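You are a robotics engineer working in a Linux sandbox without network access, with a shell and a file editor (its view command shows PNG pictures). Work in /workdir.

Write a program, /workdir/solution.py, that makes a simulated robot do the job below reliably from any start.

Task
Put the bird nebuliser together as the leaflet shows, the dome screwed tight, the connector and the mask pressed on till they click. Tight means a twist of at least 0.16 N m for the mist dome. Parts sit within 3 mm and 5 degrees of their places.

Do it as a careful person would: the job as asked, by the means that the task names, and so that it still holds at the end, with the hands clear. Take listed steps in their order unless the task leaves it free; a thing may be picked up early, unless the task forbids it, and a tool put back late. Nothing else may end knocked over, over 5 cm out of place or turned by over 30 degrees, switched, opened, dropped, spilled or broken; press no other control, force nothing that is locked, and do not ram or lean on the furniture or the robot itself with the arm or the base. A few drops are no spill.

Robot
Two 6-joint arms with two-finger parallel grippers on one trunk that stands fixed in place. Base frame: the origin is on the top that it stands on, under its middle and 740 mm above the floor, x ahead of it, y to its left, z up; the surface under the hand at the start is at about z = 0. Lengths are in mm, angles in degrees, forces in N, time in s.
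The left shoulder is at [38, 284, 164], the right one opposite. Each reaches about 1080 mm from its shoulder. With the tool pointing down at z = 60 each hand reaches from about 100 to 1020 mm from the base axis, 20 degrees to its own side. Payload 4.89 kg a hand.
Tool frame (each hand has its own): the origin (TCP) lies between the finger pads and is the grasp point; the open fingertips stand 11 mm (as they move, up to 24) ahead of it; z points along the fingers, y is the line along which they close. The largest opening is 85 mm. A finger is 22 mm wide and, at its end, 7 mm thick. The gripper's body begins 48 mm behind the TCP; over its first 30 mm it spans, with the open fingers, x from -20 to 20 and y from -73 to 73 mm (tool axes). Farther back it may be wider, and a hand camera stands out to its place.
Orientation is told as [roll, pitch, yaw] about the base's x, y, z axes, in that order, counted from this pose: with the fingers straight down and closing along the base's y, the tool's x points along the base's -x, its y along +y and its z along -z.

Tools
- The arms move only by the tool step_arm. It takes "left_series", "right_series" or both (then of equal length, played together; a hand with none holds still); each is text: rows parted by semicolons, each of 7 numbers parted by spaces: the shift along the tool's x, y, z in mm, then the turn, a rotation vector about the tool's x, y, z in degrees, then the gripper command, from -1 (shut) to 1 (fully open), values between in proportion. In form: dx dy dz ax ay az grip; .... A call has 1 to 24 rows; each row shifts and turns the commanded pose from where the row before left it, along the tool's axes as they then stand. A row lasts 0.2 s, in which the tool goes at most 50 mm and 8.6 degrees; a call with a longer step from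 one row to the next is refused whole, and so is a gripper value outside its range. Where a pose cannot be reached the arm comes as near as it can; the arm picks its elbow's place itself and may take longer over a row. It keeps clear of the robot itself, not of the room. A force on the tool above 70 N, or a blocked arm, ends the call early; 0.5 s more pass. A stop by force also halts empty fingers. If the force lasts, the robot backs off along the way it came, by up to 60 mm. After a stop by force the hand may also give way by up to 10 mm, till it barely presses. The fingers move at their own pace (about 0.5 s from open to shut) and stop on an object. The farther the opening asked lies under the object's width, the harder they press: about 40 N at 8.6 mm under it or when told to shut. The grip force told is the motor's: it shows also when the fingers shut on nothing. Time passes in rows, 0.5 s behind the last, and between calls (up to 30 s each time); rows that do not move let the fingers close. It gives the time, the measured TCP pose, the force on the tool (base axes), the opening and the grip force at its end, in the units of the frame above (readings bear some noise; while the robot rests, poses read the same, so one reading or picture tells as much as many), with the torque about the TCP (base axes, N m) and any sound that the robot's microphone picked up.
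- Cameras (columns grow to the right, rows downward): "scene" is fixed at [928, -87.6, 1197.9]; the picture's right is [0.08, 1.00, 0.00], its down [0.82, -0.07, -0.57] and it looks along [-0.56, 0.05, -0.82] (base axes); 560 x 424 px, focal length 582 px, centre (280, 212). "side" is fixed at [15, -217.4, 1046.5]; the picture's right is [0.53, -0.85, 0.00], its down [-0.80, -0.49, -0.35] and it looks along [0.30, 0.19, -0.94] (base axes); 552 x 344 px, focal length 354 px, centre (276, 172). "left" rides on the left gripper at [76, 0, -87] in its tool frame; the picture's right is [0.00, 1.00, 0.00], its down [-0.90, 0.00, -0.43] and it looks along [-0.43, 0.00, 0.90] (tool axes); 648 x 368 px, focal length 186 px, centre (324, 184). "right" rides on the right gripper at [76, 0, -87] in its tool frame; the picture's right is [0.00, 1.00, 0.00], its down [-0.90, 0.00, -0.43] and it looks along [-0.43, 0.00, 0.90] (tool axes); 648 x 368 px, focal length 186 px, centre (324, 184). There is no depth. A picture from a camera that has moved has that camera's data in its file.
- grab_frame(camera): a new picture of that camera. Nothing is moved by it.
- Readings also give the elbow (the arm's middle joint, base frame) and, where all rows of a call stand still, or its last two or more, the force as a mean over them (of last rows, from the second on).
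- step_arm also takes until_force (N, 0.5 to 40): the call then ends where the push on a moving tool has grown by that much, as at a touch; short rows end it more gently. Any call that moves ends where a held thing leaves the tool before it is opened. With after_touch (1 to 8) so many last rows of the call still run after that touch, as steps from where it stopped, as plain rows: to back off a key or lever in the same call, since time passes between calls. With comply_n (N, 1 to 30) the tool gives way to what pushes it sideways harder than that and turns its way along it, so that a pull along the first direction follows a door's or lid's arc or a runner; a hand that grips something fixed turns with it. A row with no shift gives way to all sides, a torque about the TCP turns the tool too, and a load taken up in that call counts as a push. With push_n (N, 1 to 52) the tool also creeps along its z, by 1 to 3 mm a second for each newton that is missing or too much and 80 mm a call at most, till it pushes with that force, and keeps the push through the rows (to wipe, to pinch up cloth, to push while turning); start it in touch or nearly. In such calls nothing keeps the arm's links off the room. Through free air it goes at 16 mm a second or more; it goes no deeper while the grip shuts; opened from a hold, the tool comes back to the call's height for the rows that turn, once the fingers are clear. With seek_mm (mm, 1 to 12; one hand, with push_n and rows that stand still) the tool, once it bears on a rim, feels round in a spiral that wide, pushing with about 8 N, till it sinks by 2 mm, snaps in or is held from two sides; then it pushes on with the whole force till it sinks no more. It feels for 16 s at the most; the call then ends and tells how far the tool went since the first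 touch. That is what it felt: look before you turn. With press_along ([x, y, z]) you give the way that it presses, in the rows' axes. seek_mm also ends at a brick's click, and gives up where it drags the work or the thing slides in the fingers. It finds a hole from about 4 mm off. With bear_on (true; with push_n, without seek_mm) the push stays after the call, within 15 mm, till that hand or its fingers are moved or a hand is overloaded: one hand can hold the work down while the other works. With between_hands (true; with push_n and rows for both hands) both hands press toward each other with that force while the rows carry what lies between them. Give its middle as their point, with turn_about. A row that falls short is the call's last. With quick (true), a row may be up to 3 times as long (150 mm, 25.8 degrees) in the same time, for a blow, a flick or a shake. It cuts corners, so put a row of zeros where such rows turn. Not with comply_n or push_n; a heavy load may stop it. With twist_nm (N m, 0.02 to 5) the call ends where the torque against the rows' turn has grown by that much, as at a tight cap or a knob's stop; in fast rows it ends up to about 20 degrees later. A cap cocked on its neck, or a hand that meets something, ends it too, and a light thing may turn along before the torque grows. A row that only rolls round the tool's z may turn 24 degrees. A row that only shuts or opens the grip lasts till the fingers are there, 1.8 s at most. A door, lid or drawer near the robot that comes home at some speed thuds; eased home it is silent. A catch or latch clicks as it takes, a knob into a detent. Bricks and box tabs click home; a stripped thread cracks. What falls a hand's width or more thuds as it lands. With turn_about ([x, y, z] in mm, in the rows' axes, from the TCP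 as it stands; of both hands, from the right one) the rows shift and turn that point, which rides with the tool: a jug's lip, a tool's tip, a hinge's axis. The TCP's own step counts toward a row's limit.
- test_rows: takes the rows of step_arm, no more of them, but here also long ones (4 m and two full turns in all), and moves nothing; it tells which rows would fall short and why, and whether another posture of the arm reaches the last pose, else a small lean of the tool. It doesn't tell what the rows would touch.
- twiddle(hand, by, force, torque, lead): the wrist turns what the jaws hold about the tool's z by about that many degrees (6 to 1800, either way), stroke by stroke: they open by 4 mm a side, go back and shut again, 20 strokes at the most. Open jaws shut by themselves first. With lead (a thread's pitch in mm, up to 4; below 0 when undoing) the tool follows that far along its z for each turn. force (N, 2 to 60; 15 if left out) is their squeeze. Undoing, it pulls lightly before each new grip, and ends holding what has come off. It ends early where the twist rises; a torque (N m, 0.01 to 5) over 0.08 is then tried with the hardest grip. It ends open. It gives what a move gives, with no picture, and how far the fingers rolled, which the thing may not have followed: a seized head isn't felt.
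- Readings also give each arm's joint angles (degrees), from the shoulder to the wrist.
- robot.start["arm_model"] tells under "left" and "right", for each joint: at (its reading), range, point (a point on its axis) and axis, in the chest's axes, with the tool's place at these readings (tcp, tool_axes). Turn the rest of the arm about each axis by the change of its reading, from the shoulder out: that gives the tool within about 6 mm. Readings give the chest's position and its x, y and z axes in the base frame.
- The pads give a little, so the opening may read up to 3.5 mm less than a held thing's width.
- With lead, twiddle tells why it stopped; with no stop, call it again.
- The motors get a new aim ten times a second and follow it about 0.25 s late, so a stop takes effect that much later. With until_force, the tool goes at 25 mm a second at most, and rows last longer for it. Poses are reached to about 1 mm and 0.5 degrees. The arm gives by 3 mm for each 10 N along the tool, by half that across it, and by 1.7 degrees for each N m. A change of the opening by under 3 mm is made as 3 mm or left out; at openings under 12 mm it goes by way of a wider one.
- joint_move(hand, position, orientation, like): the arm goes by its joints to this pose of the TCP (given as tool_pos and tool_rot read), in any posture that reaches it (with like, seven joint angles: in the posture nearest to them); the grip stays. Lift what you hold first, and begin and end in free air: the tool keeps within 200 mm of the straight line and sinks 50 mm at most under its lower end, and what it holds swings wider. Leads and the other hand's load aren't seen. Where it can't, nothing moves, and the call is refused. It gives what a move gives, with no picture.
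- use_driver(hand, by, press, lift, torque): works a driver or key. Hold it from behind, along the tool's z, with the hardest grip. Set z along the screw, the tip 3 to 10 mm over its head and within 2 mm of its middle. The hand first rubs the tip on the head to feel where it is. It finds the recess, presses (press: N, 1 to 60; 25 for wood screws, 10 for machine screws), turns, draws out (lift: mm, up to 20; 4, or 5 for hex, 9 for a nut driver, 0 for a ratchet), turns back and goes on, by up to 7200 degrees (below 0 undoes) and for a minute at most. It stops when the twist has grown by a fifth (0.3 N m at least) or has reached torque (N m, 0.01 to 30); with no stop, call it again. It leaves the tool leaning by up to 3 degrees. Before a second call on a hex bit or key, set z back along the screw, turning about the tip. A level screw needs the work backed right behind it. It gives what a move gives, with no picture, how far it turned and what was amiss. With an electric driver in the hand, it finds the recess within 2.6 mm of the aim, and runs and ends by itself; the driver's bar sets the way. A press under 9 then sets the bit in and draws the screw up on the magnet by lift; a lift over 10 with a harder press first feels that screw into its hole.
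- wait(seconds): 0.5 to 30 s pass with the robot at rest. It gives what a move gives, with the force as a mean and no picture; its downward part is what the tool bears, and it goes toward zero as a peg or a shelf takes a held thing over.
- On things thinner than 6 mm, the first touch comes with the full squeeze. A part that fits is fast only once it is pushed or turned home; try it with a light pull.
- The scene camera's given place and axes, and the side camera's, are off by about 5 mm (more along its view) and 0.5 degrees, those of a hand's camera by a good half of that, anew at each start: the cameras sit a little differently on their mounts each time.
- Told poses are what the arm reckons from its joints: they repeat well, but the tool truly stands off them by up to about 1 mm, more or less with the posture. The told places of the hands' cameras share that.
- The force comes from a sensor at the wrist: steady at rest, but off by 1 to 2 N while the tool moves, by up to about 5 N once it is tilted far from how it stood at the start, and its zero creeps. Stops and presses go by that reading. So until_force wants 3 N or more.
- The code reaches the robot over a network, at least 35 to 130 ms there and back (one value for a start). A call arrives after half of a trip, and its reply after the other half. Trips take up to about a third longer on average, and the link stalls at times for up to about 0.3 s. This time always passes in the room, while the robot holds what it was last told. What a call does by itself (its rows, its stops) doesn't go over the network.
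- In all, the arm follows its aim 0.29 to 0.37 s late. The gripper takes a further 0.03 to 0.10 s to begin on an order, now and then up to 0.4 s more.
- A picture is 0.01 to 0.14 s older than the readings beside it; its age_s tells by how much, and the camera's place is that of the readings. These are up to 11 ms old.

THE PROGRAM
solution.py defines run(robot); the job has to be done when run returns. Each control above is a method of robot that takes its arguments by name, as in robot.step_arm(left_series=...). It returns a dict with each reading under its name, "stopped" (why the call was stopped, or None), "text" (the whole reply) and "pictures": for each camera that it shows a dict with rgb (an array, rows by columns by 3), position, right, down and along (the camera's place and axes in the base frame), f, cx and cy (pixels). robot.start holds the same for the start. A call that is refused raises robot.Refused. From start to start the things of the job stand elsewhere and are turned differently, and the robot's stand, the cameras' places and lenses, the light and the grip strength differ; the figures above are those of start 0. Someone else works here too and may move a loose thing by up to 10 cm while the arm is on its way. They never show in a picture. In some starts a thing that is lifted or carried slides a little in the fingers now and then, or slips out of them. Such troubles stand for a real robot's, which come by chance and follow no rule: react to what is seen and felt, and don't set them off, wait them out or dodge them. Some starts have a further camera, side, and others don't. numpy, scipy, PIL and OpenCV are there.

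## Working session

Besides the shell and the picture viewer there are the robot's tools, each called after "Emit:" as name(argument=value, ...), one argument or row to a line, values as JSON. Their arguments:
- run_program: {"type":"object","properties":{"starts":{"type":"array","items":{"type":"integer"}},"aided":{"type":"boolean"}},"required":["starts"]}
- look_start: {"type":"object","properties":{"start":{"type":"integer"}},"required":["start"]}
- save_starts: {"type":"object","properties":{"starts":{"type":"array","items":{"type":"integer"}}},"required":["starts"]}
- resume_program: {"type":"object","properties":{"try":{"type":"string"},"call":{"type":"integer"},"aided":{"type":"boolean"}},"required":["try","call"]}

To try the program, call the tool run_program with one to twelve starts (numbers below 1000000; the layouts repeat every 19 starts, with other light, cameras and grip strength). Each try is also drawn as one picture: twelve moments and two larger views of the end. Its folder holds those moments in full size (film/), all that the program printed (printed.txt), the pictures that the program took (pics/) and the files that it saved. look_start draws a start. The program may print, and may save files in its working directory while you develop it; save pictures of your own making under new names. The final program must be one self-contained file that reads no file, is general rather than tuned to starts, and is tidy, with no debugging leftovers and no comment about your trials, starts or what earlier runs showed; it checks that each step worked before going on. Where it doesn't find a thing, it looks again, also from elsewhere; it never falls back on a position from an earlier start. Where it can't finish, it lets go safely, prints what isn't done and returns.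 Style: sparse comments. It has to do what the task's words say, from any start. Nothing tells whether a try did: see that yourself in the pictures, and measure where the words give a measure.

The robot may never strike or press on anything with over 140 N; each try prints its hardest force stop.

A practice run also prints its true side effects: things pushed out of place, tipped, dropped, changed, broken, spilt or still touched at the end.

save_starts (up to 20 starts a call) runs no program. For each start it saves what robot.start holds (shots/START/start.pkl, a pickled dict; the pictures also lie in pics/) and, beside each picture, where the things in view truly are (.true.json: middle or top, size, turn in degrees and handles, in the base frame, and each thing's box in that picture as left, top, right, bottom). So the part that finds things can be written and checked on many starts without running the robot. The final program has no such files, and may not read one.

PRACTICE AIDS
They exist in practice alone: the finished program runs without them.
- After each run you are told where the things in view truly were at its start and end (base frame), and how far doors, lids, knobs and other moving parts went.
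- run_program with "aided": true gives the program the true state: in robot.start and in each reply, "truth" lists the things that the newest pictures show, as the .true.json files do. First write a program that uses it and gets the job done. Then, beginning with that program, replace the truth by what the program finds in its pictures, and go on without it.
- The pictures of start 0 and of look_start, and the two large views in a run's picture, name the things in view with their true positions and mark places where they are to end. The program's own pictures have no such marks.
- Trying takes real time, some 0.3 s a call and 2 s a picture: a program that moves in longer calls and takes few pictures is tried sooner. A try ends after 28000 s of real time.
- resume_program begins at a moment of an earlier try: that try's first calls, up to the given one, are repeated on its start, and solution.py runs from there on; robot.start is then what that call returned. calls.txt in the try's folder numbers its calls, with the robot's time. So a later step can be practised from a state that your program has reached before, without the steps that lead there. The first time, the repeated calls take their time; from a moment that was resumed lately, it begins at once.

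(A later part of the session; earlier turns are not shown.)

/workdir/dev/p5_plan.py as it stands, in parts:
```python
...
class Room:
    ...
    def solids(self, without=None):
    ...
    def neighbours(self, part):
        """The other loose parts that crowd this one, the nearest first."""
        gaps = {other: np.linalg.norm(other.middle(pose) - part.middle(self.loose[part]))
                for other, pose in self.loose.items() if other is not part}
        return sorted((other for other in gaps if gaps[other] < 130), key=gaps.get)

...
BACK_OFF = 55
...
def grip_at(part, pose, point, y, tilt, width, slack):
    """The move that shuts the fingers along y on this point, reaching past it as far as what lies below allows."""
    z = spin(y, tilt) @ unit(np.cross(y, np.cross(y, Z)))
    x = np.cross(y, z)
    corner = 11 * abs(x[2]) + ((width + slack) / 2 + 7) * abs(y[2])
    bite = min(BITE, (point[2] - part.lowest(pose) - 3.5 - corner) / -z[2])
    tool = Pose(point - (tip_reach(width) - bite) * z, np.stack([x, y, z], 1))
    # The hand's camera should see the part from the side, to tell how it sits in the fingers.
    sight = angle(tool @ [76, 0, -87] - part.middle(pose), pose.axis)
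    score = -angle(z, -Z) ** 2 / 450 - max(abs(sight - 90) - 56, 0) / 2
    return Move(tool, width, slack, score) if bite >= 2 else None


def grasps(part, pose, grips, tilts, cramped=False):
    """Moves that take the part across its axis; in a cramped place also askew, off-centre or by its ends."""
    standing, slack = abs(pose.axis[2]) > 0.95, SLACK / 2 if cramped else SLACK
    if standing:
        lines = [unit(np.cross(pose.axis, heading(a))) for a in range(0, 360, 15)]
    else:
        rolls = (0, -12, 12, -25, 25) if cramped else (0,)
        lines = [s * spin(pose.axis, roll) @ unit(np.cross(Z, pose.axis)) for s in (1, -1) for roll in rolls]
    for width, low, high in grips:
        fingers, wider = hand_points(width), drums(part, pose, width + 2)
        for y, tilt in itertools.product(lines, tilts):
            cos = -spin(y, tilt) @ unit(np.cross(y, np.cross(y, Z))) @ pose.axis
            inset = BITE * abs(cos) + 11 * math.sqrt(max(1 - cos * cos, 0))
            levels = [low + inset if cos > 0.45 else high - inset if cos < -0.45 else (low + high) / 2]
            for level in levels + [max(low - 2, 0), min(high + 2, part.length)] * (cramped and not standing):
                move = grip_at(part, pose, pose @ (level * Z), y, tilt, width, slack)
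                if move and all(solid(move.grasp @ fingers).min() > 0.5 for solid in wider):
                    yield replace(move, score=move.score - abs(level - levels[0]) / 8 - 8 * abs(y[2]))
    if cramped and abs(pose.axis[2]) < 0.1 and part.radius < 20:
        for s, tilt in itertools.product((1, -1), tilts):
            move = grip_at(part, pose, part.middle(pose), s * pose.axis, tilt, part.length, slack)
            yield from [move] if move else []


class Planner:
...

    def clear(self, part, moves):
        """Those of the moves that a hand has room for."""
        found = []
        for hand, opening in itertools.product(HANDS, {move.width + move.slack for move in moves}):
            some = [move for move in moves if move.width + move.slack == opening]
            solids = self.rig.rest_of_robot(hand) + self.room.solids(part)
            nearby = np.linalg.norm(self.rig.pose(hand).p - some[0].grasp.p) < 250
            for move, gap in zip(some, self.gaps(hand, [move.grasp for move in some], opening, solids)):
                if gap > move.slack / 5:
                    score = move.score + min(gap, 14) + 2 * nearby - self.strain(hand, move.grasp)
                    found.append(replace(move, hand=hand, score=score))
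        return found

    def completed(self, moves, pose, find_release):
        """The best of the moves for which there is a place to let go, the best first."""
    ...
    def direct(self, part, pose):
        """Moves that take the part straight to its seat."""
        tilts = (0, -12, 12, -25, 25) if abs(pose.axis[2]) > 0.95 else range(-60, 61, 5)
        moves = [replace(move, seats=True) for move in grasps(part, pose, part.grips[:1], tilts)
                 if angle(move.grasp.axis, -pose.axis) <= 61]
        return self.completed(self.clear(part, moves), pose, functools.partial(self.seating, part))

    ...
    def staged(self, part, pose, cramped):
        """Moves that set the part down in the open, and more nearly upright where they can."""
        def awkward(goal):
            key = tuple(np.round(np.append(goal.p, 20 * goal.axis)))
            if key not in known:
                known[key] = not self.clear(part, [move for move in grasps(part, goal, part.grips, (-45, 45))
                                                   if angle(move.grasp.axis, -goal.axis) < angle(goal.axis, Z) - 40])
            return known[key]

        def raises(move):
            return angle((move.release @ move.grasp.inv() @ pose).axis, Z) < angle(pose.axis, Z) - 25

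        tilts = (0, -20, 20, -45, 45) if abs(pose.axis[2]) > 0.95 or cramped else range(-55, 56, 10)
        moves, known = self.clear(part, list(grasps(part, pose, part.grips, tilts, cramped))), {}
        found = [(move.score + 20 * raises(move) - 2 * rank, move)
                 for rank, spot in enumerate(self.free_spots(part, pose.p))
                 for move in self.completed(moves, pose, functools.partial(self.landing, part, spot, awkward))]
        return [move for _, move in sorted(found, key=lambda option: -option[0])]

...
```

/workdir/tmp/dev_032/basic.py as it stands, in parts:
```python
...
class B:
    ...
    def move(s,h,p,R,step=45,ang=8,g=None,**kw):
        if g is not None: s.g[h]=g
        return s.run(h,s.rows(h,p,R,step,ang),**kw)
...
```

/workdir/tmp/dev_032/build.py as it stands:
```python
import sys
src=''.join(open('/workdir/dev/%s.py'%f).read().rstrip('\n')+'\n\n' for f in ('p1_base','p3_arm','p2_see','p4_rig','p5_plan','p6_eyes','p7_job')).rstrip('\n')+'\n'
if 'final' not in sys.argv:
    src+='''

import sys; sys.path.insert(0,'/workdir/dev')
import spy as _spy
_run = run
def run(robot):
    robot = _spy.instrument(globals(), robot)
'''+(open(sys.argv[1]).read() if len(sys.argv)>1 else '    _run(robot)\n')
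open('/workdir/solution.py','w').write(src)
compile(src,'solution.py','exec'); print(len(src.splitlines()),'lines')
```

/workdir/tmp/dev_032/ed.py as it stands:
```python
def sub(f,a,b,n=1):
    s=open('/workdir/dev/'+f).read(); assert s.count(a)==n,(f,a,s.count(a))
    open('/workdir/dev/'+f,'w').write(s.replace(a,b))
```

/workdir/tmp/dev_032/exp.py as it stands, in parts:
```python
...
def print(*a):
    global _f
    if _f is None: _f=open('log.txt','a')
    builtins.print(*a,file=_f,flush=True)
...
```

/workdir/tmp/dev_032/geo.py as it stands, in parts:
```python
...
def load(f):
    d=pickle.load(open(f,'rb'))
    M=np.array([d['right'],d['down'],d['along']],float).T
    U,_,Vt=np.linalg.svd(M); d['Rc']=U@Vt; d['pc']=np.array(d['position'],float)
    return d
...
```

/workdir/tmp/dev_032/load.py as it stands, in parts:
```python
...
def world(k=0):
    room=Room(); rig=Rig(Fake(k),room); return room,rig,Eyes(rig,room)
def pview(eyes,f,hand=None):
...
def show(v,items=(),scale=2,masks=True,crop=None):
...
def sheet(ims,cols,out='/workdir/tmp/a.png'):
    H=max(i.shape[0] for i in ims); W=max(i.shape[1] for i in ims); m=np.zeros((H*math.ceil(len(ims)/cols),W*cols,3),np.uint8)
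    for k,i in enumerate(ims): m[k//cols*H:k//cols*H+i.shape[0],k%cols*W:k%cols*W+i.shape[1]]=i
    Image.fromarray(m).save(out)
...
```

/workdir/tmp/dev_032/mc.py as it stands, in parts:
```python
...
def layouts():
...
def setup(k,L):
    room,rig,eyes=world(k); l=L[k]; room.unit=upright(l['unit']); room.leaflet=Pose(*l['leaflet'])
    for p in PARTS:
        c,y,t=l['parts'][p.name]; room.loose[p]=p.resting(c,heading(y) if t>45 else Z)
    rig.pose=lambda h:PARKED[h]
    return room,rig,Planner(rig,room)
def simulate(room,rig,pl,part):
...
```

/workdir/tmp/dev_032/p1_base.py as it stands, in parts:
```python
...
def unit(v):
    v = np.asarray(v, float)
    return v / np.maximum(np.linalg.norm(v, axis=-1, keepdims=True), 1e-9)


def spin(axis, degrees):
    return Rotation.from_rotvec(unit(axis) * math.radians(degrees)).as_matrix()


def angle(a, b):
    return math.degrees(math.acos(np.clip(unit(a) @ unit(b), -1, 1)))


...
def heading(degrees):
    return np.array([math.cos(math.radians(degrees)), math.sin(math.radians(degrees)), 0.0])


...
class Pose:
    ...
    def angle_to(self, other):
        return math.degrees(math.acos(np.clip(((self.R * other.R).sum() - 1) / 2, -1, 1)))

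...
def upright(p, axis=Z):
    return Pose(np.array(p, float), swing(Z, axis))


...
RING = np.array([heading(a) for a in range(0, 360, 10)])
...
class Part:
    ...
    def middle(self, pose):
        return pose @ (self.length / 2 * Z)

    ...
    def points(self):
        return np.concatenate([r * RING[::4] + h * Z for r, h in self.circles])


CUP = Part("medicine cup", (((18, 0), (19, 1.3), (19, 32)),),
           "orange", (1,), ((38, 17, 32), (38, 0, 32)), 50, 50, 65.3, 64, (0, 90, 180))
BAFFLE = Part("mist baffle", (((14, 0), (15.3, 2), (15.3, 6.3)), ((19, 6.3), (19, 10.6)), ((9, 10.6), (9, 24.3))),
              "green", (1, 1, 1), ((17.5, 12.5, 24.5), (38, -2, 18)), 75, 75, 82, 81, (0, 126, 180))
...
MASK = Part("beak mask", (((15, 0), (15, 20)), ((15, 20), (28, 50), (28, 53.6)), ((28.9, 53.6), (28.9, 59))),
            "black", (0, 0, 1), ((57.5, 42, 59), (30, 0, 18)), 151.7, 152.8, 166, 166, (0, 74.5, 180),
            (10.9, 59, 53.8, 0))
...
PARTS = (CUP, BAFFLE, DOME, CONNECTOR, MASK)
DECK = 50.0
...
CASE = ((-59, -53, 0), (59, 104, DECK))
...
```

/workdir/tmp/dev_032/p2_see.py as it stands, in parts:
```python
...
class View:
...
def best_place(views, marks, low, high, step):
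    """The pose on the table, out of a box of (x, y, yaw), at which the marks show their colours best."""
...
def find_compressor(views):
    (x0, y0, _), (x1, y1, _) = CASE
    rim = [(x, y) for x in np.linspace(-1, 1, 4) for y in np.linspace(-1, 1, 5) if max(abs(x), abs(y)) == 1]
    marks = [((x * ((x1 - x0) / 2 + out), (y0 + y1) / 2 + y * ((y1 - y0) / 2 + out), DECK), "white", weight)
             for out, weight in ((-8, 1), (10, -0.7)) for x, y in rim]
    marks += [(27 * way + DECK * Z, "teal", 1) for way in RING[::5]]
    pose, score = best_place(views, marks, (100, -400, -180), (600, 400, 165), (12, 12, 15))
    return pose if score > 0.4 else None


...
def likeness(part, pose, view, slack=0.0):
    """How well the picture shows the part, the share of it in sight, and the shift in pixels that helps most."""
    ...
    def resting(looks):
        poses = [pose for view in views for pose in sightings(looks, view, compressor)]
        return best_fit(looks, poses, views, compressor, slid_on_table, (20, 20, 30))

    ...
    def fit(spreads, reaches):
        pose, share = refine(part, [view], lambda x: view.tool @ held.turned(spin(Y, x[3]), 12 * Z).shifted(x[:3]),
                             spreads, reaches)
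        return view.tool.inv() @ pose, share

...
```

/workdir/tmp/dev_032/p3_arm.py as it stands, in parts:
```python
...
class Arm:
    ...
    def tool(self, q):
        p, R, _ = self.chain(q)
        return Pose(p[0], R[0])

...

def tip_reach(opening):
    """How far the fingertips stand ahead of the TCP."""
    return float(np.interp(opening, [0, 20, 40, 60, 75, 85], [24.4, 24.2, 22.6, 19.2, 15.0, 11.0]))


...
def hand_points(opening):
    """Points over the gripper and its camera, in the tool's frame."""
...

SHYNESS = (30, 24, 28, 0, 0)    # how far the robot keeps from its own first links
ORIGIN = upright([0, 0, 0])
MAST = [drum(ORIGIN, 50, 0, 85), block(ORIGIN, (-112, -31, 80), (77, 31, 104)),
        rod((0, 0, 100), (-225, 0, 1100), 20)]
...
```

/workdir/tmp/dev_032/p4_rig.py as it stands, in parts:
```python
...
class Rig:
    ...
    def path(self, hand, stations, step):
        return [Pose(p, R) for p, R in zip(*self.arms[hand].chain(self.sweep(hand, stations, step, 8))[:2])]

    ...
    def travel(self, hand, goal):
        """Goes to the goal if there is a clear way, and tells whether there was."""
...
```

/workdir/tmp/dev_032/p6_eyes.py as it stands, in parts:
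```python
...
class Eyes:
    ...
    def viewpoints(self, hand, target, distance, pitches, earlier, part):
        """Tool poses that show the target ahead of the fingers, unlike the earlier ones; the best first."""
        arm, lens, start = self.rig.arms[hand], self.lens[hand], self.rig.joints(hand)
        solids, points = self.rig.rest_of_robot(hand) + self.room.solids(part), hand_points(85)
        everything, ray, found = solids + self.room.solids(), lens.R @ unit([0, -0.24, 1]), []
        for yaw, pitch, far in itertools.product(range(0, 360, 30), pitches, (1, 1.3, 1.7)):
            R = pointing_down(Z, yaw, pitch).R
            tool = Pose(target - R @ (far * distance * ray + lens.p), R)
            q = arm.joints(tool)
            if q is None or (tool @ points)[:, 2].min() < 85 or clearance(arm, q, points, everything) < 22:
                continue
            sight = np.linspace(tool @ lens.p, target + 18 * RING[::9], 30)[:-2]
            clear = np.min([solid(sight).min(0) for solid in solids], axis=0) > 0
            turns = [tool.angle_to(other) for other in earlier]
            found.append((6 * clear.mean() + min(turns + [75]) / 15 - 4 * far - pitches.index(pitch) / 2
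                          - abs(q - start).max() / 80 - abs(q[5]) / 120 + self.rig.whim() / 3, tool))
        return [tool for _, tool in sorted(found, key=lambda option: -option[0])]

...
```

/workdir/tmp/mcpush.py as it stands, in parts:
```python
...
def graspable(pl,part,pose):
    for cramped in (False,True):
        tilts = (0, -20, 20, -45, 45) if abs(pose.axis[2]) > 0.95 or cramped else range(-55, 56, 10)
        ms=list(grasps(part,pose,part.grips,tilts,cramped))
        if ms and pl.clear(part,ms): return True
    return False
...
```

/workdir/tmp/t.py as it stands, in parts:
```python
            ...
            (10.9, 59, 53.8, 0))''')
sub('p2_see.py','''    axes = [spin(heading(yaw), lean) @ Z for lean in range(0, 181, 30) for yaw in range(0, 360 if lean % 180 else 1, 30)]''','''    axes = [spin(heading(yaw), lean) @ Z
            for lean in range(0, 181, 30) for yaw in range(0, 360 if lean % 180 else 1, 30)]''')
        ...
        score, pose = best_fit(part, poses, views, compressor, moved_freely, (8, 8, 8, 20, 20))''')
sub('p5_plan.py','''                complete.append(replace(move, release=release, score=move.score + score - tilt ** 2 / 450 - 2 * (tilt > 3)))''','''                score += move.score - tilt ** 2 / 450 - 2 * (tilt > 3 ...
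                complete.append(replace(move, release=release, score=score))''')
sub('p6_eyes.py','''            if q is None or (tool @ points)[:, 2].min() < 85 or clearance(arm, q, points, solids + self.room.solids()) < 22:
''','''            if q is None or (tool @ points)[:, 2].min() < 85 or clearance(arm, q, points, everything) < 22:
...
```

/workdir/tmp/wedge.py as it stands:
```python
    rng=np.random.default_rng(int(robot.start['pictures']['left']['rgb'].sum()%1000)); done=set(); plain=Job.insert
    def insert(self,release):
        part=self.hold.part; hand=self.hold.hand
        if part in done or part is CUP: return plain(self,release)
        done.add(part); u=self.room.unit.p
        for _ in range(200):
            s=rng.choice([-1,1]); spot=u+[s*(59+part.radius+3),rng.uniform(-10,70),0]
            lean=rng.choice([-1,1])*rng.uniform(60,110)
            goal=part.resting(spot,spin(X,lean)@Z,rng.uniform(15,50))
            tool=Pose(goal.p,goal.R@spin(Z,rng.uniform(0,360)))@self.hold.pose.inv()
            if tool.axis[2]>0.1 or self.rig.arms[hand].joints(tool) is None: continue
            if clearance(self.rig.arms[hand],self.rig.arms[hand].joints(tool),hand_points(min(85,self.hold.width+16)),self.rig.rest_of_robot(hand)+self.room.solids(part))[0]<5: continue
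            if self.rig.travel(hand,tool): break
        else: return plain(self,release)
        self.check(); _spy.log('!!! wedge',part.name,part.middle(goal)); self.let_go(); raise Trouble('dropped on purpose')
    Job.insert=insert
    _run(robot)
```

View /workdir/tmp/a.png

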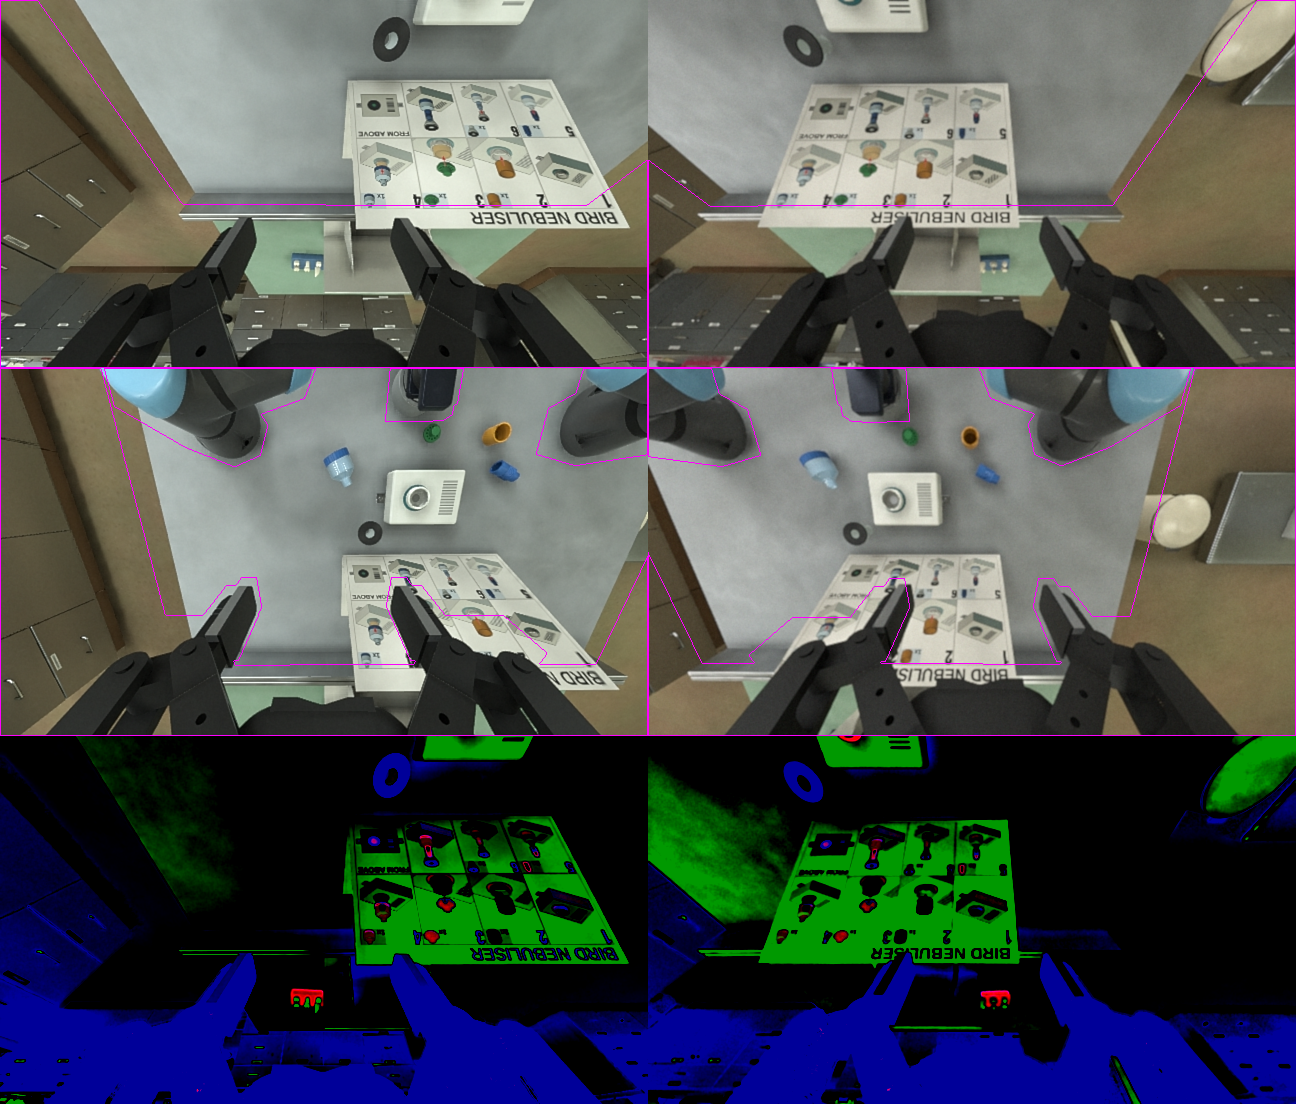

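```bash
cd /workdir; cat > tmp/flip.py <<'E'
exec(open('/workdir/dev/load.py').read())
(x0, y0, _), (x1, y1, _) = CASE
rim = [(x, y) for x in np.linspace(-1, 1, 4) for y in np.linspace(-1, 1, 5) if max(abs(x), abs(y)) == 1]
base = [((x * ((x1 - x0) / 2 + out), (y0 + y1) / 2 + y * ((y1 - y0) / 2 + out), DECK), "white", weight) for out, weight in ((-8, 1), (10, -0.7)) for x, y in rim]
base += [(27 * way + DECK * Z, "teal", 1) for way in RING[::5]]
more = base + [((x, y, DECK), "white", w) for x in (-32, 32) for y, w in ((-28, 1), (-18, 1), (70, -0.5), (80, -0.5))]
ds=[d for d in sorted(glob.glob('runs/0[23]*')) if os.path.exists(d+'/v004.pkl')][int(sys.argv[1])::2]
for d in ds:
    room,rig,eyes=world(0)
    try: vs=[pview(eyes,'%s/v%03d.pkl'%(d,n)) for n in range(1,5)]
    except Exception as e: continue
    if vs[-1].raw['job']['unit'] is not None: continue
    out=[]
    for marks in (base,more):
        r=[best_place(vs,marks,(180,-100,t-15),(380,200,t+15),(12,12,15)) for t in (0,180)]
        out.append('%.2f %.2f'%(r[0][1]-r[1][1],r[0][1]))
    print(d[5:],*out,flush=True)
E
(for s in 0 1; do OMP_NUM_THREADS=1 timeout 500 python3 tmp/flip.py $s > tmp/flip$s.txt 2>&1 & done; wait); cat tmp/flip[01].txt | wc -l; sort -k2 -n tmp/flip[01].txt | head -8; echo; sort -k4 -n tmp/flip[01].txt | head -8
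```

```text
90
027_start63 0.06 1.78 0.41 1.88
026_start55 0.07 1.72 0.47 1.85
030_start89 0.07 1.73 0.32 1.79
028_start63 0.09 1.80 0.41 1.91
035_start111 0.09 1.79 0.44 1.89
033_start111 0.10 1.82 0.44 1.90
022_start4 0.12 2.66 0.68 2.73
023_start4 0.12 2.65 0.68 2.73

030_start89 0.07 1.73 0.32 1.79
030_start95 0.13 2.60 0.38 2.58
027_start63 0.06 1.78 0.41 1.88
028_start63 0.09 1.80 0.41 1.91
022_start6 0.15 1.84 0.44 1.93
029_start82 0.19 1.91 0.44 2.03
033_start111 0.10 1.82 0.44 1.90
035_start111 0.09 1.79 0.44 1.89
```

```bash
cd /workdir; python3 - <<'E'
import sys,re; sys.path.insert(0,'dev')
from ed import sub
sub('p2_see.py','''    pose, score = best_place(views, marks, (100, -400, -180), (600, 400, 165), (12, 12, 15))
''','''    marks += [((x, y, DECK), "white", 1 if y < 0 else -0.5) for x in (-32, 32) for y in (-28, -18, 70, 80)]
    pose, score = max((best_place(views, marks, (100, -400, yaw - 90), (600, 400, yaw + 75), (12, 12, 15))
                       for yaw in (0, 180)), key=lambda fit: fit[1])
''')
sub('p3_arm.py','''SHYNESS = (''','''def in_sight(eyes, target, solids):
    """For each place of a camera, the share of a small ring round the target that nothing hides."""
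    rays = np.linspace(np.reshape(eyes, (-1, 1, 3)), target + 16 * RING[::6], 30)[:-2]
    return (np.min([solid(rays).min(0) for solid in solids], axis=0) > 0).mean(-1)


SHYNESS = (''')
sub('p3_arm.py','''def tip_reach(''','''CAMERA = np.array([76.0, 0.0, -87.0])


def tip_reach(''')
sub('p5_plan.py',"tool @ [76, 0, -87] -","tool @ CAMERA -")
sub('p6_eyes.py','''            sight = np.linspace(tool @ lens.p, target + 18 * RING[::9], 30)[:-2]
            clear = np.min([solid(sight).min(0) for solid in solids], axis=0) > 0
            turns = [tool.angle_to(other) for other in earlier]
            found.append((6 * clear.mean() + min(''','''            seen, turns = in_sight(tool @ lens.p, target, solids)[0], [tool.angle_to(other) for other in earlier]
            found.append((6 * seen + min(''')
sub('p5_plan.py','''    def clear(self, part, moves):
        """Those of the moves that a hand has room for."""
        found = []
''','''    def clear(self, part, pose, moves):
        """Those of the moves that a hand has room for, and in which its camera keeps the part in sight."""
        eyes = [move.grasp @ (CAMERA - back * Z) for move in moves for back in (0, BACK_OFF)]
        sights = in_sight(eyes, part.middle(pose), self.room.solids(part)).reshape(-1, 2).min(1)
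        moves = [replace(move, score=move.score - 6 * (1 - seen)) for move, seen in zip(moves, sights) if seen > 0.4]
        found = []
''')
sub('p5_plan.py',"self.completed(self.clear(part, moves), pose,","self.completed(self.clear(part, pose, moves), pose,")
sub('p5_plan.py','''                known[key] = not self.clear(part, [move for move in grasps(part, goal, part.grips, (-45, 45))
                                                   if angle(move.grasp.axis, -goal.axis) < angle(goal.axis, Z) - 40])
''','''                raising = [move for move in grasps(part, goal, part.grips, (-45, 45))
                           if angle(move.grasp.axis, -goal.axis) < angle(goal.axis, Z) - 40]
                known[key] = not self.clear(part, goal, raising)
''')
sub('p5_plan.py',"self.clear(part, list(grasps(","self.clear(part, pose, list(grasps(")
s=open('tmp/mcpush.py').read().replace("pl.clear(part,ms)","pl.clear(part,pose,ms)"); open('tmp/mcpush.py','w').write(s)
E
cat > tmp/chk.py <<'E'
exec(open('/workdir/dev/load.py').read())
room,rig,eyes=world(17)
vs=[pview(eyes,'runs/036_start112/v%03d.pkl'%n) for n in range(1,5)]; t=time.time(); u=find_compressor(vs); print(u.p,yaw(u),time.time()-t)
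v=pview(eyes,'runs/036_start112/v056.pkl'); pl=Planner(rig,room); pose=room.loose[BAFFLE]
ms=list(itertools.islice(pl.moves(BAFFLE,pose,True),6)); print(len(ms))
for m in ms: print(m.hand,m.seats,m.width,m.grasp@CAMERA,m.score)
print('none',pl.clear(BAFFLE,pose,[]))
print('neigh',[p.name for p in room.neighbours(BAFFLE)]); m=next(pl.moves(MASK,room.loose[MASK],False),None); print(m and (m.hand,m.grasp.p,m.release.p))
# parts lodged on the stack
room.loose={}; u=room.unit.p
for i,part in enumerate(PARTS):
    room.fitted={p:upright(u+p.seat*Z) for p in PARTS[:i]}
    for l,dz in ((0,0),(0,part.start-part.seat),(12,part.start-part.seat+4),(180,0),(25,part.mouth-part.seat)):
        pose=upright(u+(part.seat+dz)*Z,spin(heading(40),l)@Z) if l<90 else part.resting(u,-Z,part.seat if part is CUP else part.mouth)
        room.loose={part:pose}; ms=list(grasps(part,pose,part.grips,(0,-20,20,-45,45)))
        eyes_=[m.grasp@(CAMERA-b*Z) for m in ms for b in (0,55)]; s=in_sight(eyes_,part.middle(pose),room.solids(part)).reshape(-1,2).min(1)
        print(part.name,l,dz,len(ms),'seen %.2f'%(s>0.4).mean() if ms else '',len(pl.clear(part,pose,ms)))
E
python3 tmp/chk.py; python3 dev/mc.py base > tmp/base_new.txt; git status 2>/dev/null | head -1; grep -E "NO GRIP|LOOP|NOWAY|S" tmp/base_new.txt
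```

```text
[227.8   14.33   0.  ] 1.7763568394002505e-15 1.1639232635498047
0
none []
neigh ['beak mask']
('right', array([307.76, -90.19,  61.63]), array([ 300.  , -240.  ,   61.62]))
medicine cup 0 0 240 seen 1.00 195
medicine cup 0 0 240 seen 1.00 195
medicine cup 12 4 224 seen 1.00 221
medicine cup 180 0 240 seen 1.00 0
medicine cup 25 15.299999999999997 20 seen 1.00 19
mist baffle 0 0 240 seen 1.00 394
mist baffle 0 0 240 seen 1.00 394
mist baffle 12 4 182 seen 1.00 305
mist baffle 180 0 120 seen 1.00 201
mist baffle 25 7 18 seen 1.00 25
mist dome 0 0 240 seen 1.00 399
mist dome 0 8.600000000000001 240 seen 1.00 399
mist dome 12 12.600000000000001 240 seen 1.00 410
mist dome 180 0 120 seen 1.00 200
mist dome 25 15 18 seen 1.00 25
ribbed connector 0 0 240 seen 1.00 414
ribbed connector 0 8 240 seen 1.00 416
ribbed connector 12 12 240 seen 1.00 424
ribbed connector 180 0 120 seen 1.00 209
ribbed connector 25 16 18 seen 1.00 25
beak mask 0 0 120 seen 1.00 210
beak mask 0 1.1000000000000227 120 seen 1.00 210
beak mask 12 5.100000000000023 120 seen 1.00 211
beak mask 180 0 240 seen 1.00 418
beak mask 25 14.300000000000011 10 seen 1.00 13
0 dome [127. -14.  29.] lean 90 dir 129  rS w57 s16 t5/5 v136 2.6s | rD w57 s16 t50/40 v83 0.6s
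2 dome [ 289. -146.   29.] lean 90 dir -132  rS w57 s16 t15/65 v39 1.7s | rD w57 s16 t0/0 v43 0.5s
3 dome [ 136. -177.   29.] lean 90 dir 0  rS w22 s16 t55/35 v57 0.4s | lD w57 s16 t0/0 v43 0.7s
4 ctor [235.  -1.  15.] lean 90 dir 52  lS w30 s8 t23/60 v40 2.3s | rD w30 s16 t0/0 v39 0.6s
6 dome [ 337. -311.   29.] lean 90 dir 178  rS w57 s16 t5/5 v60 1.3s | rD w57 s16 t45/45 v88 0.7s
8 dome [434.  14.  29.] lean 90 dir 70  lS w22 s16 t45/45 v66 0.7s | rD w57 s16 t0/0 v43 0.6s
8 ctor [434. 174.  15.] lean 90 dir 173  lS w30 s16 t15/65 v39 2.3s | lD w30 s16 t0/0 v39 0.5s
9 dome [  79. -130.   29.] lean 90 dir -123  rS w57 s16 t5/5 v60 1.8s | rD w57 s16 t50/40 v83 0.6s
10 dome [ 322. -186.   29.] lean 90 dir -163  rS w57 s16 t15/65 v39 2.0s | lD w57 s16 t0/0 v43 0.6s
11 dome [83. 96. 29.] lean 90 dir 111  lS w57 s16 t15/65 v117 1.6s | lD w57 s16 t0/0 v43 0.7s
11 ctor [204. 298.  15.] lean 90 dir -179  lS w30 s16 t35/35 v90 1.1s | lD w30 s16 t50/40 v77 0.8s
12 dome [229.   9.  29.] lean 90 dir -27  lS w22 s16 t35/55 v75 2.4s | rD w57 s16 t0/0 v43 0.6s
12 ctor [179. 357.  15.] lean 90 dir -164  lS w30 s16 t55/55 v110 1.0s | lD w30 s16 t50/40 v77 0.2s
13 dome [  86. -150.   29.] lean 90 dir -99  rS w57 s16 t5/5 v60 2.0s | lD w57 s16 t45/45 v88 0.5s
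14 ctor [151. 270.  15.] lean 90 dir 36  lS w56 s8 t20/0 v90 1.8s | lD w30 s16 t40/50 v87 0.5s
15 ctor [261. 245.  15.] lean 90 dir 101  lS w30 s16 t5/5 v59 1.1s | lD w30 s16 t45/45 v82 0.4s
17 ctor [169. 232.  15.] lean 90 dir 63  lS w30 s16 t25/25 v80 1.3s | lD w30 s16 t60/30 v67 1.1s
```

```bash
cd /workdir; mkdir -p tmp/old && cp tmp/dev_032/*.py tmp/dev_032/layouts.pkl tmp/old/ && sed -i 's#/workdir/dev/#/workdir/tmp/old/#g' tmp/old/load.py tmp/old/mc.py && python3 tmp/old/mc.py base > tmp/base_old.txt; diff <(sed -E 's/ [0-9.]+s//g' tmp/base_old.txt) <(sed -E 's/ [0-9.]+s//g' tmp/base_new.txt)
```

```text
22c22
< 4 ffle [392. -67.  12.] lean 0 dir 0  lD w18 s16 t0/0 v34
---
> 4 ffle [392. -67.  12.] lean 0 dir 0  rD w18 s16 t0/0 v34
58c58
< 11 dome [83. 96. 29.] lean 90 dir 111  rS w57 s16 t5/5 v127 | rD w57 s16 t50/40 v83
---
> 11 dome [83. 96. 29.] lean 90 dir 111  lS w57 s16 t15/65 v117 | lD w57 s16 t0/0 v43
```

```bash
cd /workdir; (for s in 1 2; do OMP_NUM_THREADS=1 timeout 560 python3 dev/mc.py move $s > tmp/mcmove$s.txt 2>&1 & done; wait); cat tmp/mcmove[12].txt | wc -l; grep -h -E "NO GRIP|LOOP|NOWAY|Error" tmp/mcmove[12].txt
```

```text
190
11 dome [93. 30. 29.] lean 90 dir 130 gap 20 NO GRIP
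```

```bash
cd /workdir; python3 - <<'E'
import sys,re; sys.path.insert(0,'dev')
from ed import sub
sub('p5_plan.py',"] * (cramped and not standing):","] * cramped:")
E
cat > tmp/chk.py <<'E'
exec(open('/workdir/dev/mc.py').read().split("if __name__")[0])
L=layouts()
for k in (0,17):
    room,rig,pl=setup(k,L); room.loose[CUP]=CUP.resting(room.unit.p,-Z,50); print(simulate(room,rig,pl,CUP))
room,rig,pl=setup(15,L); room.loose[CUP]=CUP.resting([414,118],Z); print(simulate(room,rig,pl,CUP))
E
python3 tmp/chk.py; python3 dev/build.py tmp/wedge.py; python3 - <<'E'
s=open('/workdir/tmp/wedge.py').read()
s=s.replace("hand_points(min(85,self.hold.width+16))","hand_points(min(85,self.hold.width+16))").replace("            if self.rig.travel(hand,tool): break","            if min(q(goal@part.points()).min() for q in self.room.solids(part)+MAST)<1: continue\n            if self.rig.travel(hand,tool): break")
open('/workdir/tmp/wedge.py','w').write(s)
E
python3 dev/build.py tmp/wedge.py; grep -c "until_force': 7" runs/036*/log.txt
```

```text
['lS w38 s8 t45/45 v105 4.6s', 'lD w38 s16 t50/40 v70 0.5s']
['rS w38 s8 t45/45 v105 4.4s', 'rD w38 s16 t40/50 v80 0.3s']
['lS w38 s8 t0/0 v34 2.9s', 'lD w38 s16 t0/0 v34 0.5s']
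1771 lines
1772 lines
runs/036_start112/log.txt:0
runs/036_start113/log.txt:2
runs/036_start114/log.txt:0
runs/036_start115/log.txt:0
runs/036_start116/log.txt:3
runs/036_start117/log.txt:0
runs/036_start118/log.txt:0
runs/036_start119/log.txt:0
```

Emit:
run_program(
  starts=[112,106,111,96,102,108,103,99],
  aided=true,
)

```text
start 112: the program ran to its end; ended at 1969 s after 1474 calls; force stops 0; side effects: none; picture: runs/037_start112/film.png
truly, at the start (base frame, mm): medicine cup middle [91.0, 189.0, 16.0], turned -76.0 degrees; mist baffle middle [85.0, 48.0, 13.0], turned -57.0 degrees; mist dome middle [166.0, -158.0, 29.0], turned 26.0 degrees; ribbed connector middle [169.0, 232.0, 15.0], turned 63.0 degrees; beak mask middle [308.0, -91.0, 30.0], turned -61.0 degrees; leaflet middle [471.0, 61.0, 133.0], turned -90.0 degrees; leaflet middle [848.0, 10.0, 133.0], turned 90.0 degrees
truly, at the end (base frame, mm): medicine cup middle [228.0, 10.0, 66.0], turned -176.0 degrees; mist baffle middle [228.0, 10.0, 88.0], turned -10.0 degrees; mist dome middle [228.0, 10.0, 91.0], turned 156.0 degrees; ribbed connector middle [228.0, 10.0, 140.0], turned 102.0 degrees; beak mask middle [228.0, 10.0, 181.0], turned 21.0 degrees
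The medicine cup is in place.
Trying again: dropped on purpose.
The mist baffle is in place.
Trying again: dropped on purpose.
The mist dome is in place.
Trying again: stopped in row 1 (left hand): the held thing left the tool.
Trying again: dropped on purpose.
The ribbed connector is in place.
Trying again: dropped on purpose.
Trying again: the beak mask is not to be seen.
Trying again: the beak mask is not to be seen.
Trying again: the beak mask is not to be seen.
Trying again: stopped in row 1 (right hand): the held thing left the tool.
Trying again: stopped in row 16 (right hand): the held thing left the tool.
The beak mask is in place.

start 106: the program ran to its end; ended at 952 s after 654 calls; force stops 0; side effects: none; picture: runs/037_start106/film.png
truly, at the start (base frame, mm): medicine cup middle [340.0, 380.0, 16.0], turned -95.0 degrees; mist baffle middle [117.0, -130.0, 13.0], turned -126.0 degrees; mist dome middle [83.0, 96.0, 29.0], turned 111.0 degrees; ribbed connector middle [204.0, 298.0, 15.0], turned -179.0 degrees; beak mask middle [290.0, -22.0, 30.0], turned -20.0 degrees; leaflet middle [516.0, 42.0, 133.0], turned -81.0 degrees
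truly, at the end (base frame, mm): medicine cup middle [228.0, 60.0, 66.0], turned -152.0 degrees; mist baffle middle [228.0, 61.0, 88.0], turned -10.0 degrees; mist dome middle [228.0, 60.0, 91.0], turned 84.0 degrees; ribbed connector middle [228.0, 60.0, 140.0], turned -69.0 degrees; beak mask middle [228.0, 60.0, 181.0], turned -123.0 degrees
The medicine cup is in place.
Trying again: dropped on purpose.
The mist baffle is in place.
Trying again: the mist dome is not where it was.
Trying again: dropped on purpose.
The mist dome is in place.
Trying again: dropped on purpose.
The ribbed connector is in place.
Trying again: dropped on purpose.
The beak mask is in place.

start 111: the program ran to its end; ended at 847 s after 609 calls; force stops 0; side effects: none; picture: runs/037_start111/film.png
truly, at the start (base frame, mm): medicine cup middle [284.0, -96.0, 16.0], turned 90.0 degrees; mist baffle middle [109.0, -48.0, 13.0], turned -110.0 degrees; mist dome middle [264.0, -190.0, 29.0], turned 107.0 degrees; ribbed connector middle [253.0, 389.0, 15.0], turned 14.0 degrees; beak mask middle [317.0, -314.0, 30.0], turned 52.0 degrees; leaflet middle [470.0, 31.0, 133.0], turned -91.0 degrees
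truly, at the end (base frame, mm): medicine cup middle [228.0, 11.0, 66.0], turned 61.0 degrees; mist baffle middle [228.0, 11.0, 88.0], turned -177.0 degrees; mist dome middle [228.0, 10.0, 91.0], turned 162.0 degrees; ribbed connector middle [228.0, 10.0, 140.0], turned -120.0 degrees; beak mask middle [228.0, 11.0, 181.0], turned -97.0 degrees
The medicine cup is in place.
Trying again: dropped on purpose.
Trying again: stopped in row 9 (right hand): the held thing left the tool.
The mist baffle is in place.
Trying again: dropped on purpose.
The mist dome is in place.
Trying again: dropped on purpose.
The ribbed connector is in place.
Trying again: dropped on purpose.
The beak mask is in place.

start 96: the program ran to its end; ended at 833 s after 552 calls; force stops 0; side effects: none; picture: runs/037_start96/film.png
truly, at the start (base frame, mm): medicine cup middle [324.0, 234.0, 16.0], turned -136.0 degrees; mist baffle middle [230.0, -64.0, 13.0], turned 15.0 degrees; mist dome middle [384.0, -37.0, 29.0], turned 74.0 degrees; ribbed connector middle [194.0, 265.0, 15.0], turned -16.0 degrees; beak mask middle [263.0, -156.0, 30.0], turned 125.0 degrees; leaflet middle [541.0, 139.0, 133.0], turned -92.0 degrees
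truly, at the end (base frame, mm): medicine cup middle [328.0, 60.0, 66.0], turned -165.0 degrees; mist baffle middle [328.0, 60.0, 88.0], turned 30.0 degrees; mist dome middle [328.0, 60.0, 91.0], turned 32.0 degrees; ribbed connector middle [328.0, 60.0, 140.0], turned 60.0 degrees; beak mask middle [328.0, 60.0, 181.0], turned 140.0 degrees
The medicine cup is in place.
Trying again: stopped in row 3 (right hand): the held thing left the tool.
The mist baffle is in place.
Trying again: dropped on purpose.
The mist dome is in place.
Trying again: dropped on purpose.
The ribbed connector is in place.
Trying again: dropped on purpose.
The beak mask is in place.

start 102: the program ran to its end; ended at 836 s after 732 calls; force stops 0; side effects: none; picture: runs/037_start102/film.png
truly, at the start (base frame, mm): medicine cup middle [340.0, 220.0, 16.0], turned 156.0 degrees; mist baffle middle [286.0, 133.0, 13.0], turned -69.0 degrees; mist dome middle [380.0, -147.0, 29.0], turned -167.0 degrees; ribbed connector middle [219.0, 128.0, 15.0], turned 58.0 degrees; beak mask middle [165.0, -223.0, 30.0], turned 66.0 degrees; leaflet middle [545.0, -73.0, 133.0], turned -91.0 degrees
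truly, at the end (base frame, mm): medicine cup middle [278.0, -40.0, 66.0], turned 122.0 degrees; mist baffle middle [429.0, -105.0, 13.0], turned -63.0 degrees; mist dome middle [380.0, -147.0, 29.0], turned -167.0 degrees; ribbed connector middle [219.0, 128.0, 15.0], turned 58.0 degrees; beak mask middle [165.0, -223.0, 30.0], turned 66.0 degrees
The medicine cup is in place.
Trying again: dropped on purpose.
Trying again: the mist baffle is not where it was.
Trying again: the mist baffle is not where it was.
Trying again: the mist baffle is not where it was.
Trying again: the mist baffle is not where it was.
Trying again: the mist baffle is not where it was.
Stopped: the mist baffle is not where it was.
Not fitted: mist baffle, mist dome, ribbed connector, beak mask

start 108: the program ran to its end; ended at 856 s after 593 calls; force stops 0; side effects: none; picture: runs/037_start108/film.png
truly, at the start (base frame, mm): medicine cup middle [309.0, -116.0, 16.0], turned 54.0 degrees; mist baffle middle [98.0, -278.0, 13.0], turned 102.0 degrees; mist dome middle [87.0, -150.0, 29.0], turned -99.0 degrees; ribbed connector middle [82.0, 101.0, 15.0], turned 0.0 degrees; beak mask middle [283.0, -246.0, 30.0], turned 147.0 degrees; leaflet middle [493.0, -148.0, 133.0], turned -92.0 degrees
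truly, at the end (base frame, mm): medicine cup middle [228.0, -39.0, 66.0], turned 124.0 degrees; mist baffle middle [228.0, -39.0, 88.0], turned 52.0 degrees; mist dome middle [228.0, -40.0, 91.0], turned 158.0 degrees; ribbed connector middle [228.0, -40.0, 140.0], turned 152.0 degrees; beak mask middle [228.0, -41.0, 181.0], turned -35.0 degrees
The medicine cup is in place.
Trying again: dropped on purpose.
The mist baffle is in place.
Trying again: dropped on purpose.
The mist dome is in place.
Trying again: dropped on purpose.
The ribbed connector is in place.
Trying again: dropped on purpose.
The beak mask is in place.

start 103: the program ran to its end; ended at 1974 s after 1825 calls; force stops 0; side effects: neb tube on the floor; picture: runs/037_start103/film.png
truly, at the start (base frame, mm): medicine cup middle [432.0, 297.0, 16.0], turned 123.0 degrees; mist baffle middle [358.0, -86.0, 13.0], turned 86.0 degrees; mist dome middle [434.0, 14.0, 29.0], turned 70.0 degrees; ribbed connector middle [434.0, 174.0, 15.0], turned 173.0 degrees; beak mask middle [424.0, -291.0, 30.0], turned 71.0 degrees; leaflet middle [611.0, 40.0, 133.0], turned -91.0 degrees
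truly, at the end (base frame, mm): medicine cup middle [328.0, 60.0, 66.0], turned 80.0 degrees; mist baffle middle [329.0, 59.0, 88.0], turned -29.0 degrees; mist dome middle [328.0, 60.0, 91.0], turned 161.0 degrees; ribbed connector middle [623.0, 1690.0, -725.0], turned 117.0 degrees; beak mask middle [424.0, -291.0, 30.0], turned 71.0 degrees
The medicine cup is in place.
Trying again: the mist baffle is not where it was.
Trying again: dropped on purpose.
The mist baffle is in place.
Trying again: dropped on purpose.
The mist dome is in place.
Trying again: the ribbed connector is not to be seen.
Trying again: the ribbed connector is not to be seen.
Trying again: the ribbed connector is not to be seen.
Trying again: the ribbed connector is not to be seen.
Trying again: the ribbed connector is not to be seen.
Stopped: the ribbed connector is not to be seen.
Not fitted: ribbed connector, beak mask

start 99: the program ran to its end; ended at 871 s after 589 calls; force stops 0; side effects: none; picture: runs/037_start99/film.png
truly, at the start (base frame, mm): medicine cup middle [310.0, 183.0, 16.0], turned -20.0 degrees; mist baffle middle [392.0, -67.0, 13.0], turned -26.0 degrees; mist dome middle [352.0, -227.0, 29.0], turned 54.0 degrees; ribbed connector middle [235.0, -1.0, 15.0], turned 52.0 degrees; beak mask middle [180.0, -109.0, 30.0], turned 59.0 degrees; leaflet middle [608.0, -49.0, 133.0], turned -70.0 degrees
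truly, at the end (base frame, mm): medicine cup middle [328.0, 10.0, 66.0], turned -23.0 degrees; mist baffle middle [328.0, 10.0, 88.0], turned 12.0 degrees; mist dome middle [328.0, 10.0, 91.0], turned -59.0 degrees; ribbed connector middle [328.0, 10.0, 140.0], turned 95.0 degrees; beak mask middle [328.0, 10.0, 181.0], turned 94.0 degrees
The medicine cup is in place.
Trying again: dropped on purpose.
The mist baffle is in place.
Trying again: dropped on purpose.
The mist dome is in place.
Trying again: dropped on purpose.
The ribbed connector is in place.
Trying again: dropped on purpose.
The beak mask is in place.
```

```bash
cd /workdir; awk '/wedge mist baffle/{f=1} f' runs/037_start102/log.txt | grep -E "reach_for|identify baffle|>>>|follow|!!!" | cut -c1-200 | head -24; echo; awk '/wedge mist dome/{f=1} f' runs/037_start103/log.txt | grep -E "reach_for|identify (nector|t dome)|>>>|follow|!!!" | cut -c1-200 | head -14
cat > tmp/v.py <<'E'
exec(open('/workdir/dev/load.py').read())
room,rig,eyes=world(7); ims=[]
L=open('runs/037_start102/log.txt').read().splitlines()
names=[[l for l in L[:i] if ' pic ' in l][-1].split()[2] for i,l in enumerate(L) if 'not where it was' in l]
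for n in names[:4]:
    v=pview(eyes,'runs/037_start102/%s.pkl'%n); ims.append(show(v,[(BAFFLE,room.loose[BAFFLE])],2,crop=(174,60,474,290))); print(n,likeness(BAFFLE,room.loose[BAFFLE],v),in_sight(v.camera.p,BAFFLE.middle(room.loose[BAFFLE]),room.solids(BAFFLE)))
sheet(ims,2)
E
python3 tmp/v.py
```

```text
!!! wedge mist baffle [358.76 -38.55  56.95]
>>> Trying again: dropped on purpose. [150s]
    identify baffle 0.64 [ 430.17 -106.27   12.15] lean 0.0 dir 0 TRUE [429.0, -105.0, 13.0] tilt 0 yaw -63.0 z [0.0, 25.0] (1.4s)
    identify baffle 0.44 [ 430.33 -106.19   12.15] lean 0.0 dir 0 TRUE [429.0, -105.0, 13.0] tilt 0 yaw -63.0 z [0.0, 25.0] (1.3s)
    identify baffle 0.56 [ 430.66 -106.04   15.14] lean 2.7 dir 89 TRUE [429.0, -105.0, 13.0] tilt 0 yaw -63.0 z [0.0, 25.0] (1.7s)
    identify baffle 0.69 [ 430.21 -106.19   14.56] lean 3.2 dir -43 TRUE [429.0, -105.0, 13.0] tilt 0 yaw -63.0 z [0.0, 25.0] (1.5s)
    identify baffle 0.92 [ 428.88 -105.22   12.15] lean 0.0 dir 0 TRUE [429.0, -105.0, 13.0] tilt 0 yaw -63.0 z [0.0, 25.0] (0.5s)
    reach_for right seats False w 17.5 score 5.9 grasp [ 428.88 -105.22   37.53] [ 0.  0. -1.] release [ 320.   -300.     37.53] [ 0.  0. -1.] (10.5s)
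    follow baffle 0.74 shift [-0.01  0.24  0.  ] [ 428.87 -104.98   12.15] lean 0.0 dir 0 TRUE [429.0, -105.0, 13.0] tilt 0 yaw -63.0 z [0.0, 25.0]
    identify baffle 0.49 [420.09 -98.32  14.46] lean 126.0 dir -172 TRUE [429.0, -105.0, 13.0] tilt 0 yaw -63.0 z [0.0, 25.0] (0.2s)
    follow baffle 0.33 shift [0.3  0.28 0.  ] [ 429.18 -104.7    12.15] lean 0.0 dir 0 TRUE [429.0, -105.0, 13.0] tilt 0 yaw -63.0 z [0.0, 25.0]
>>> Trying again: the mist baffle is not where it was. [238s]
    identify baffle 0.63 [ 427.5  -101.41   20.2 ] lean 100.6 dir -64 TRUE [429.0, -105.0, 13.0] tilt 0 yaw -63.0 z [0.0, 25.0] (1.4s)
    identify baffle 0.43 [ 430.92 -106.64   12.15] lean 0.0 dir 0 TRUE [429.0, -105.0, 13.0] tilt 0 yaw -63.0 z [0.0, 25.0] (1.2s)
    identify baffle 0.56 [ 430.78 -106.31   14.94] lean 2.9 dir 93 TRUE [429.0, -105.0, 13.0] tilt 0 yaw -63.0 z [0.0, 25.0] (1.3s)
    identify baffle 0.75 [ 430.31 -106.01   15.7 ] lean 5.8 dir 129 TRUE [429.0, -105.0, 13.0] tilt 0 yaw -63.0 z [0.0, 25.0] (1.2s)
    identify baffle 0.88 [ 428.81 -105.27   12.15] lean 0.0 dir 0 TRUE [429.0, -105.0, 13.0] tilt 0 yaw -63.0 z [0.0, 25.0] (0.3s)
    reach_for right seats False w 17.5 score 9.5 grasp [ 428.81 -105.27   36.73] [ 0.  0. -1.] release [ 320.   -300.     36.72] [ 0.  0. -1.] (5.8s)
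    follow baffle 0.68 shift [-0.27 -0.05  0.  ] [ 428.55 -105.31   12.15] lean 0.0 dir 0 TRUE [429.0, -105.0, 13.0] tilt 0 yaw -63.0 z [0.0, 25.0]
    identify baffle 0.00 None TRUE [429.0, -105.0, 13.0] tilt 0 yaw -63.0 z [0.0, 25.0] (0.0s)
    follow baffle 0.29 shift [-0.32 -0.81  0.  ] [ 428.23 -106.13   12.15] lean 0.0 dir 0 TRUE [429.0, -105.0, 13.0] tilt 0 yaw -63.0 z [0.0, 25.0]
>>> Trying again: the mist baffle is not where it was. [313s]
    identify baffle 0.64 [ 430.06 -106.58   12.15] lean 0.0 dir 0 TRUE [429.0, -105.0, 13.0] tilt 0 yaw -63.0 z [0.0, 25.0] (1.4s)
    identify baffle 0.45 [ 430.59 -106.52   12.15] lean 0.0 dir 0 TRUE [429.0, -105.0, 13.0] tilt 0 yaw -63.0 z [0.0, 25.0] (1.2s)

!!! wedge mist dome [418.58  88.79  86.92]
>>> Trying again: dropped on purpose. [342s]
    identify t dome 0.74 [484.81 155.88  28.06] lean 122.0 dir -18 TRUE [485.0, 153.0, 28.0] tilt 121 yaw -48.0 z [-22.0, 77.0] (2.6s)
    identify nector 0.00 None TRUE [623.0, 1690.0, -725.0] tilt 90 yaw 117.0 z [-742.0, -708.0] (0.0s)
    identify t dome 0.81 [485.55 153.28  28.06] lean 122.0 dir -18 TRUE [485.0, 153.0, 28.0] tilt 121 yaw -48.0 z [-22.0, 77.0] (2.4s)
    identify nector 0.00 None TRUE [623.0, 1690.0, -725.0] tilt 90 yaw 117.0 z [-742.0, -708.0] (0.0s)
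    reach_for left seats False w 57 score -3.1 grasp [480.59 154.87  41.13] [-0.25  0.08 -0.97] release [390.17 314.33  37.73] [ 0.25  0.15 -0.96] (5.4s)
    follow t dome 0.77 shift [-0.72 -0.21  0.  ] [484.84 153.07  28.06] lean 122.0 dir -18 TRUE [485.0, 153.0, 28.0] tilt 121 yaw -48.0 z [-22.0, 77.0]
    follow t dome 0.63 shift [-0.23 -0.31  0.  ] [484.6  152.76  28.06] lean 122.0 dir -18 TRUE [485.0, 153.0, 28.0] tilt 121 yaw -48.0 z [-22.0, 77.0]
    identify t dome 0.86 [397.95 324.4   29.4 ] lean 90.0 dir 30 TRUE [398.0, 325.0, 29.0] tilt 90 yaw -60.0 z [-3.0, 60.0] (2.5s)
    identify nector 0.00 None TRUE [623.0, 1690.0, -725.0] tilt 90 yaw 117.0 z [-742.0, -708.0] (0.0s)
    reach_for left seats True w 57 score 7.2 grasp [395.27 322.88  35.56] [-0.61 -0.35 -0.71] release [321.84  63.22  87.72] [ 0.61 -0.35 -0.71] (3.2s)
    follow t dome 0.80 shift [ 0.27 -0.28  0.  ] [398.22 324.12  29.4 ] lean 90.0 dir 30 TRUE [398.0, 325.0, 29.0] tilt 90 yaw -60.0 z [-3.0, 60.0]
    follow t dome 0.61 shift [-0.38 -0.2   0.  ] [397.84 323.92  29.4 ] lean 90.0 dir 30 TRUE [398.0, 325.0, 29.0] tilt 90 yaw -60.0 z [-3.0, 60.0]
v041 (0.5691394805908203, 0.5220810770988464, array([0, 0])) [0.67]
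v056 (0.3010609447956085, 0.5370587110519409, array([0, 0])) [0.5]
v071 (0.5524693727493286, 0.5016480088233948, array([0, 0])) [0.67]
v098 (0.5847578048706055, 0.5119601488113403, array([0, 0])) [0.67]
```

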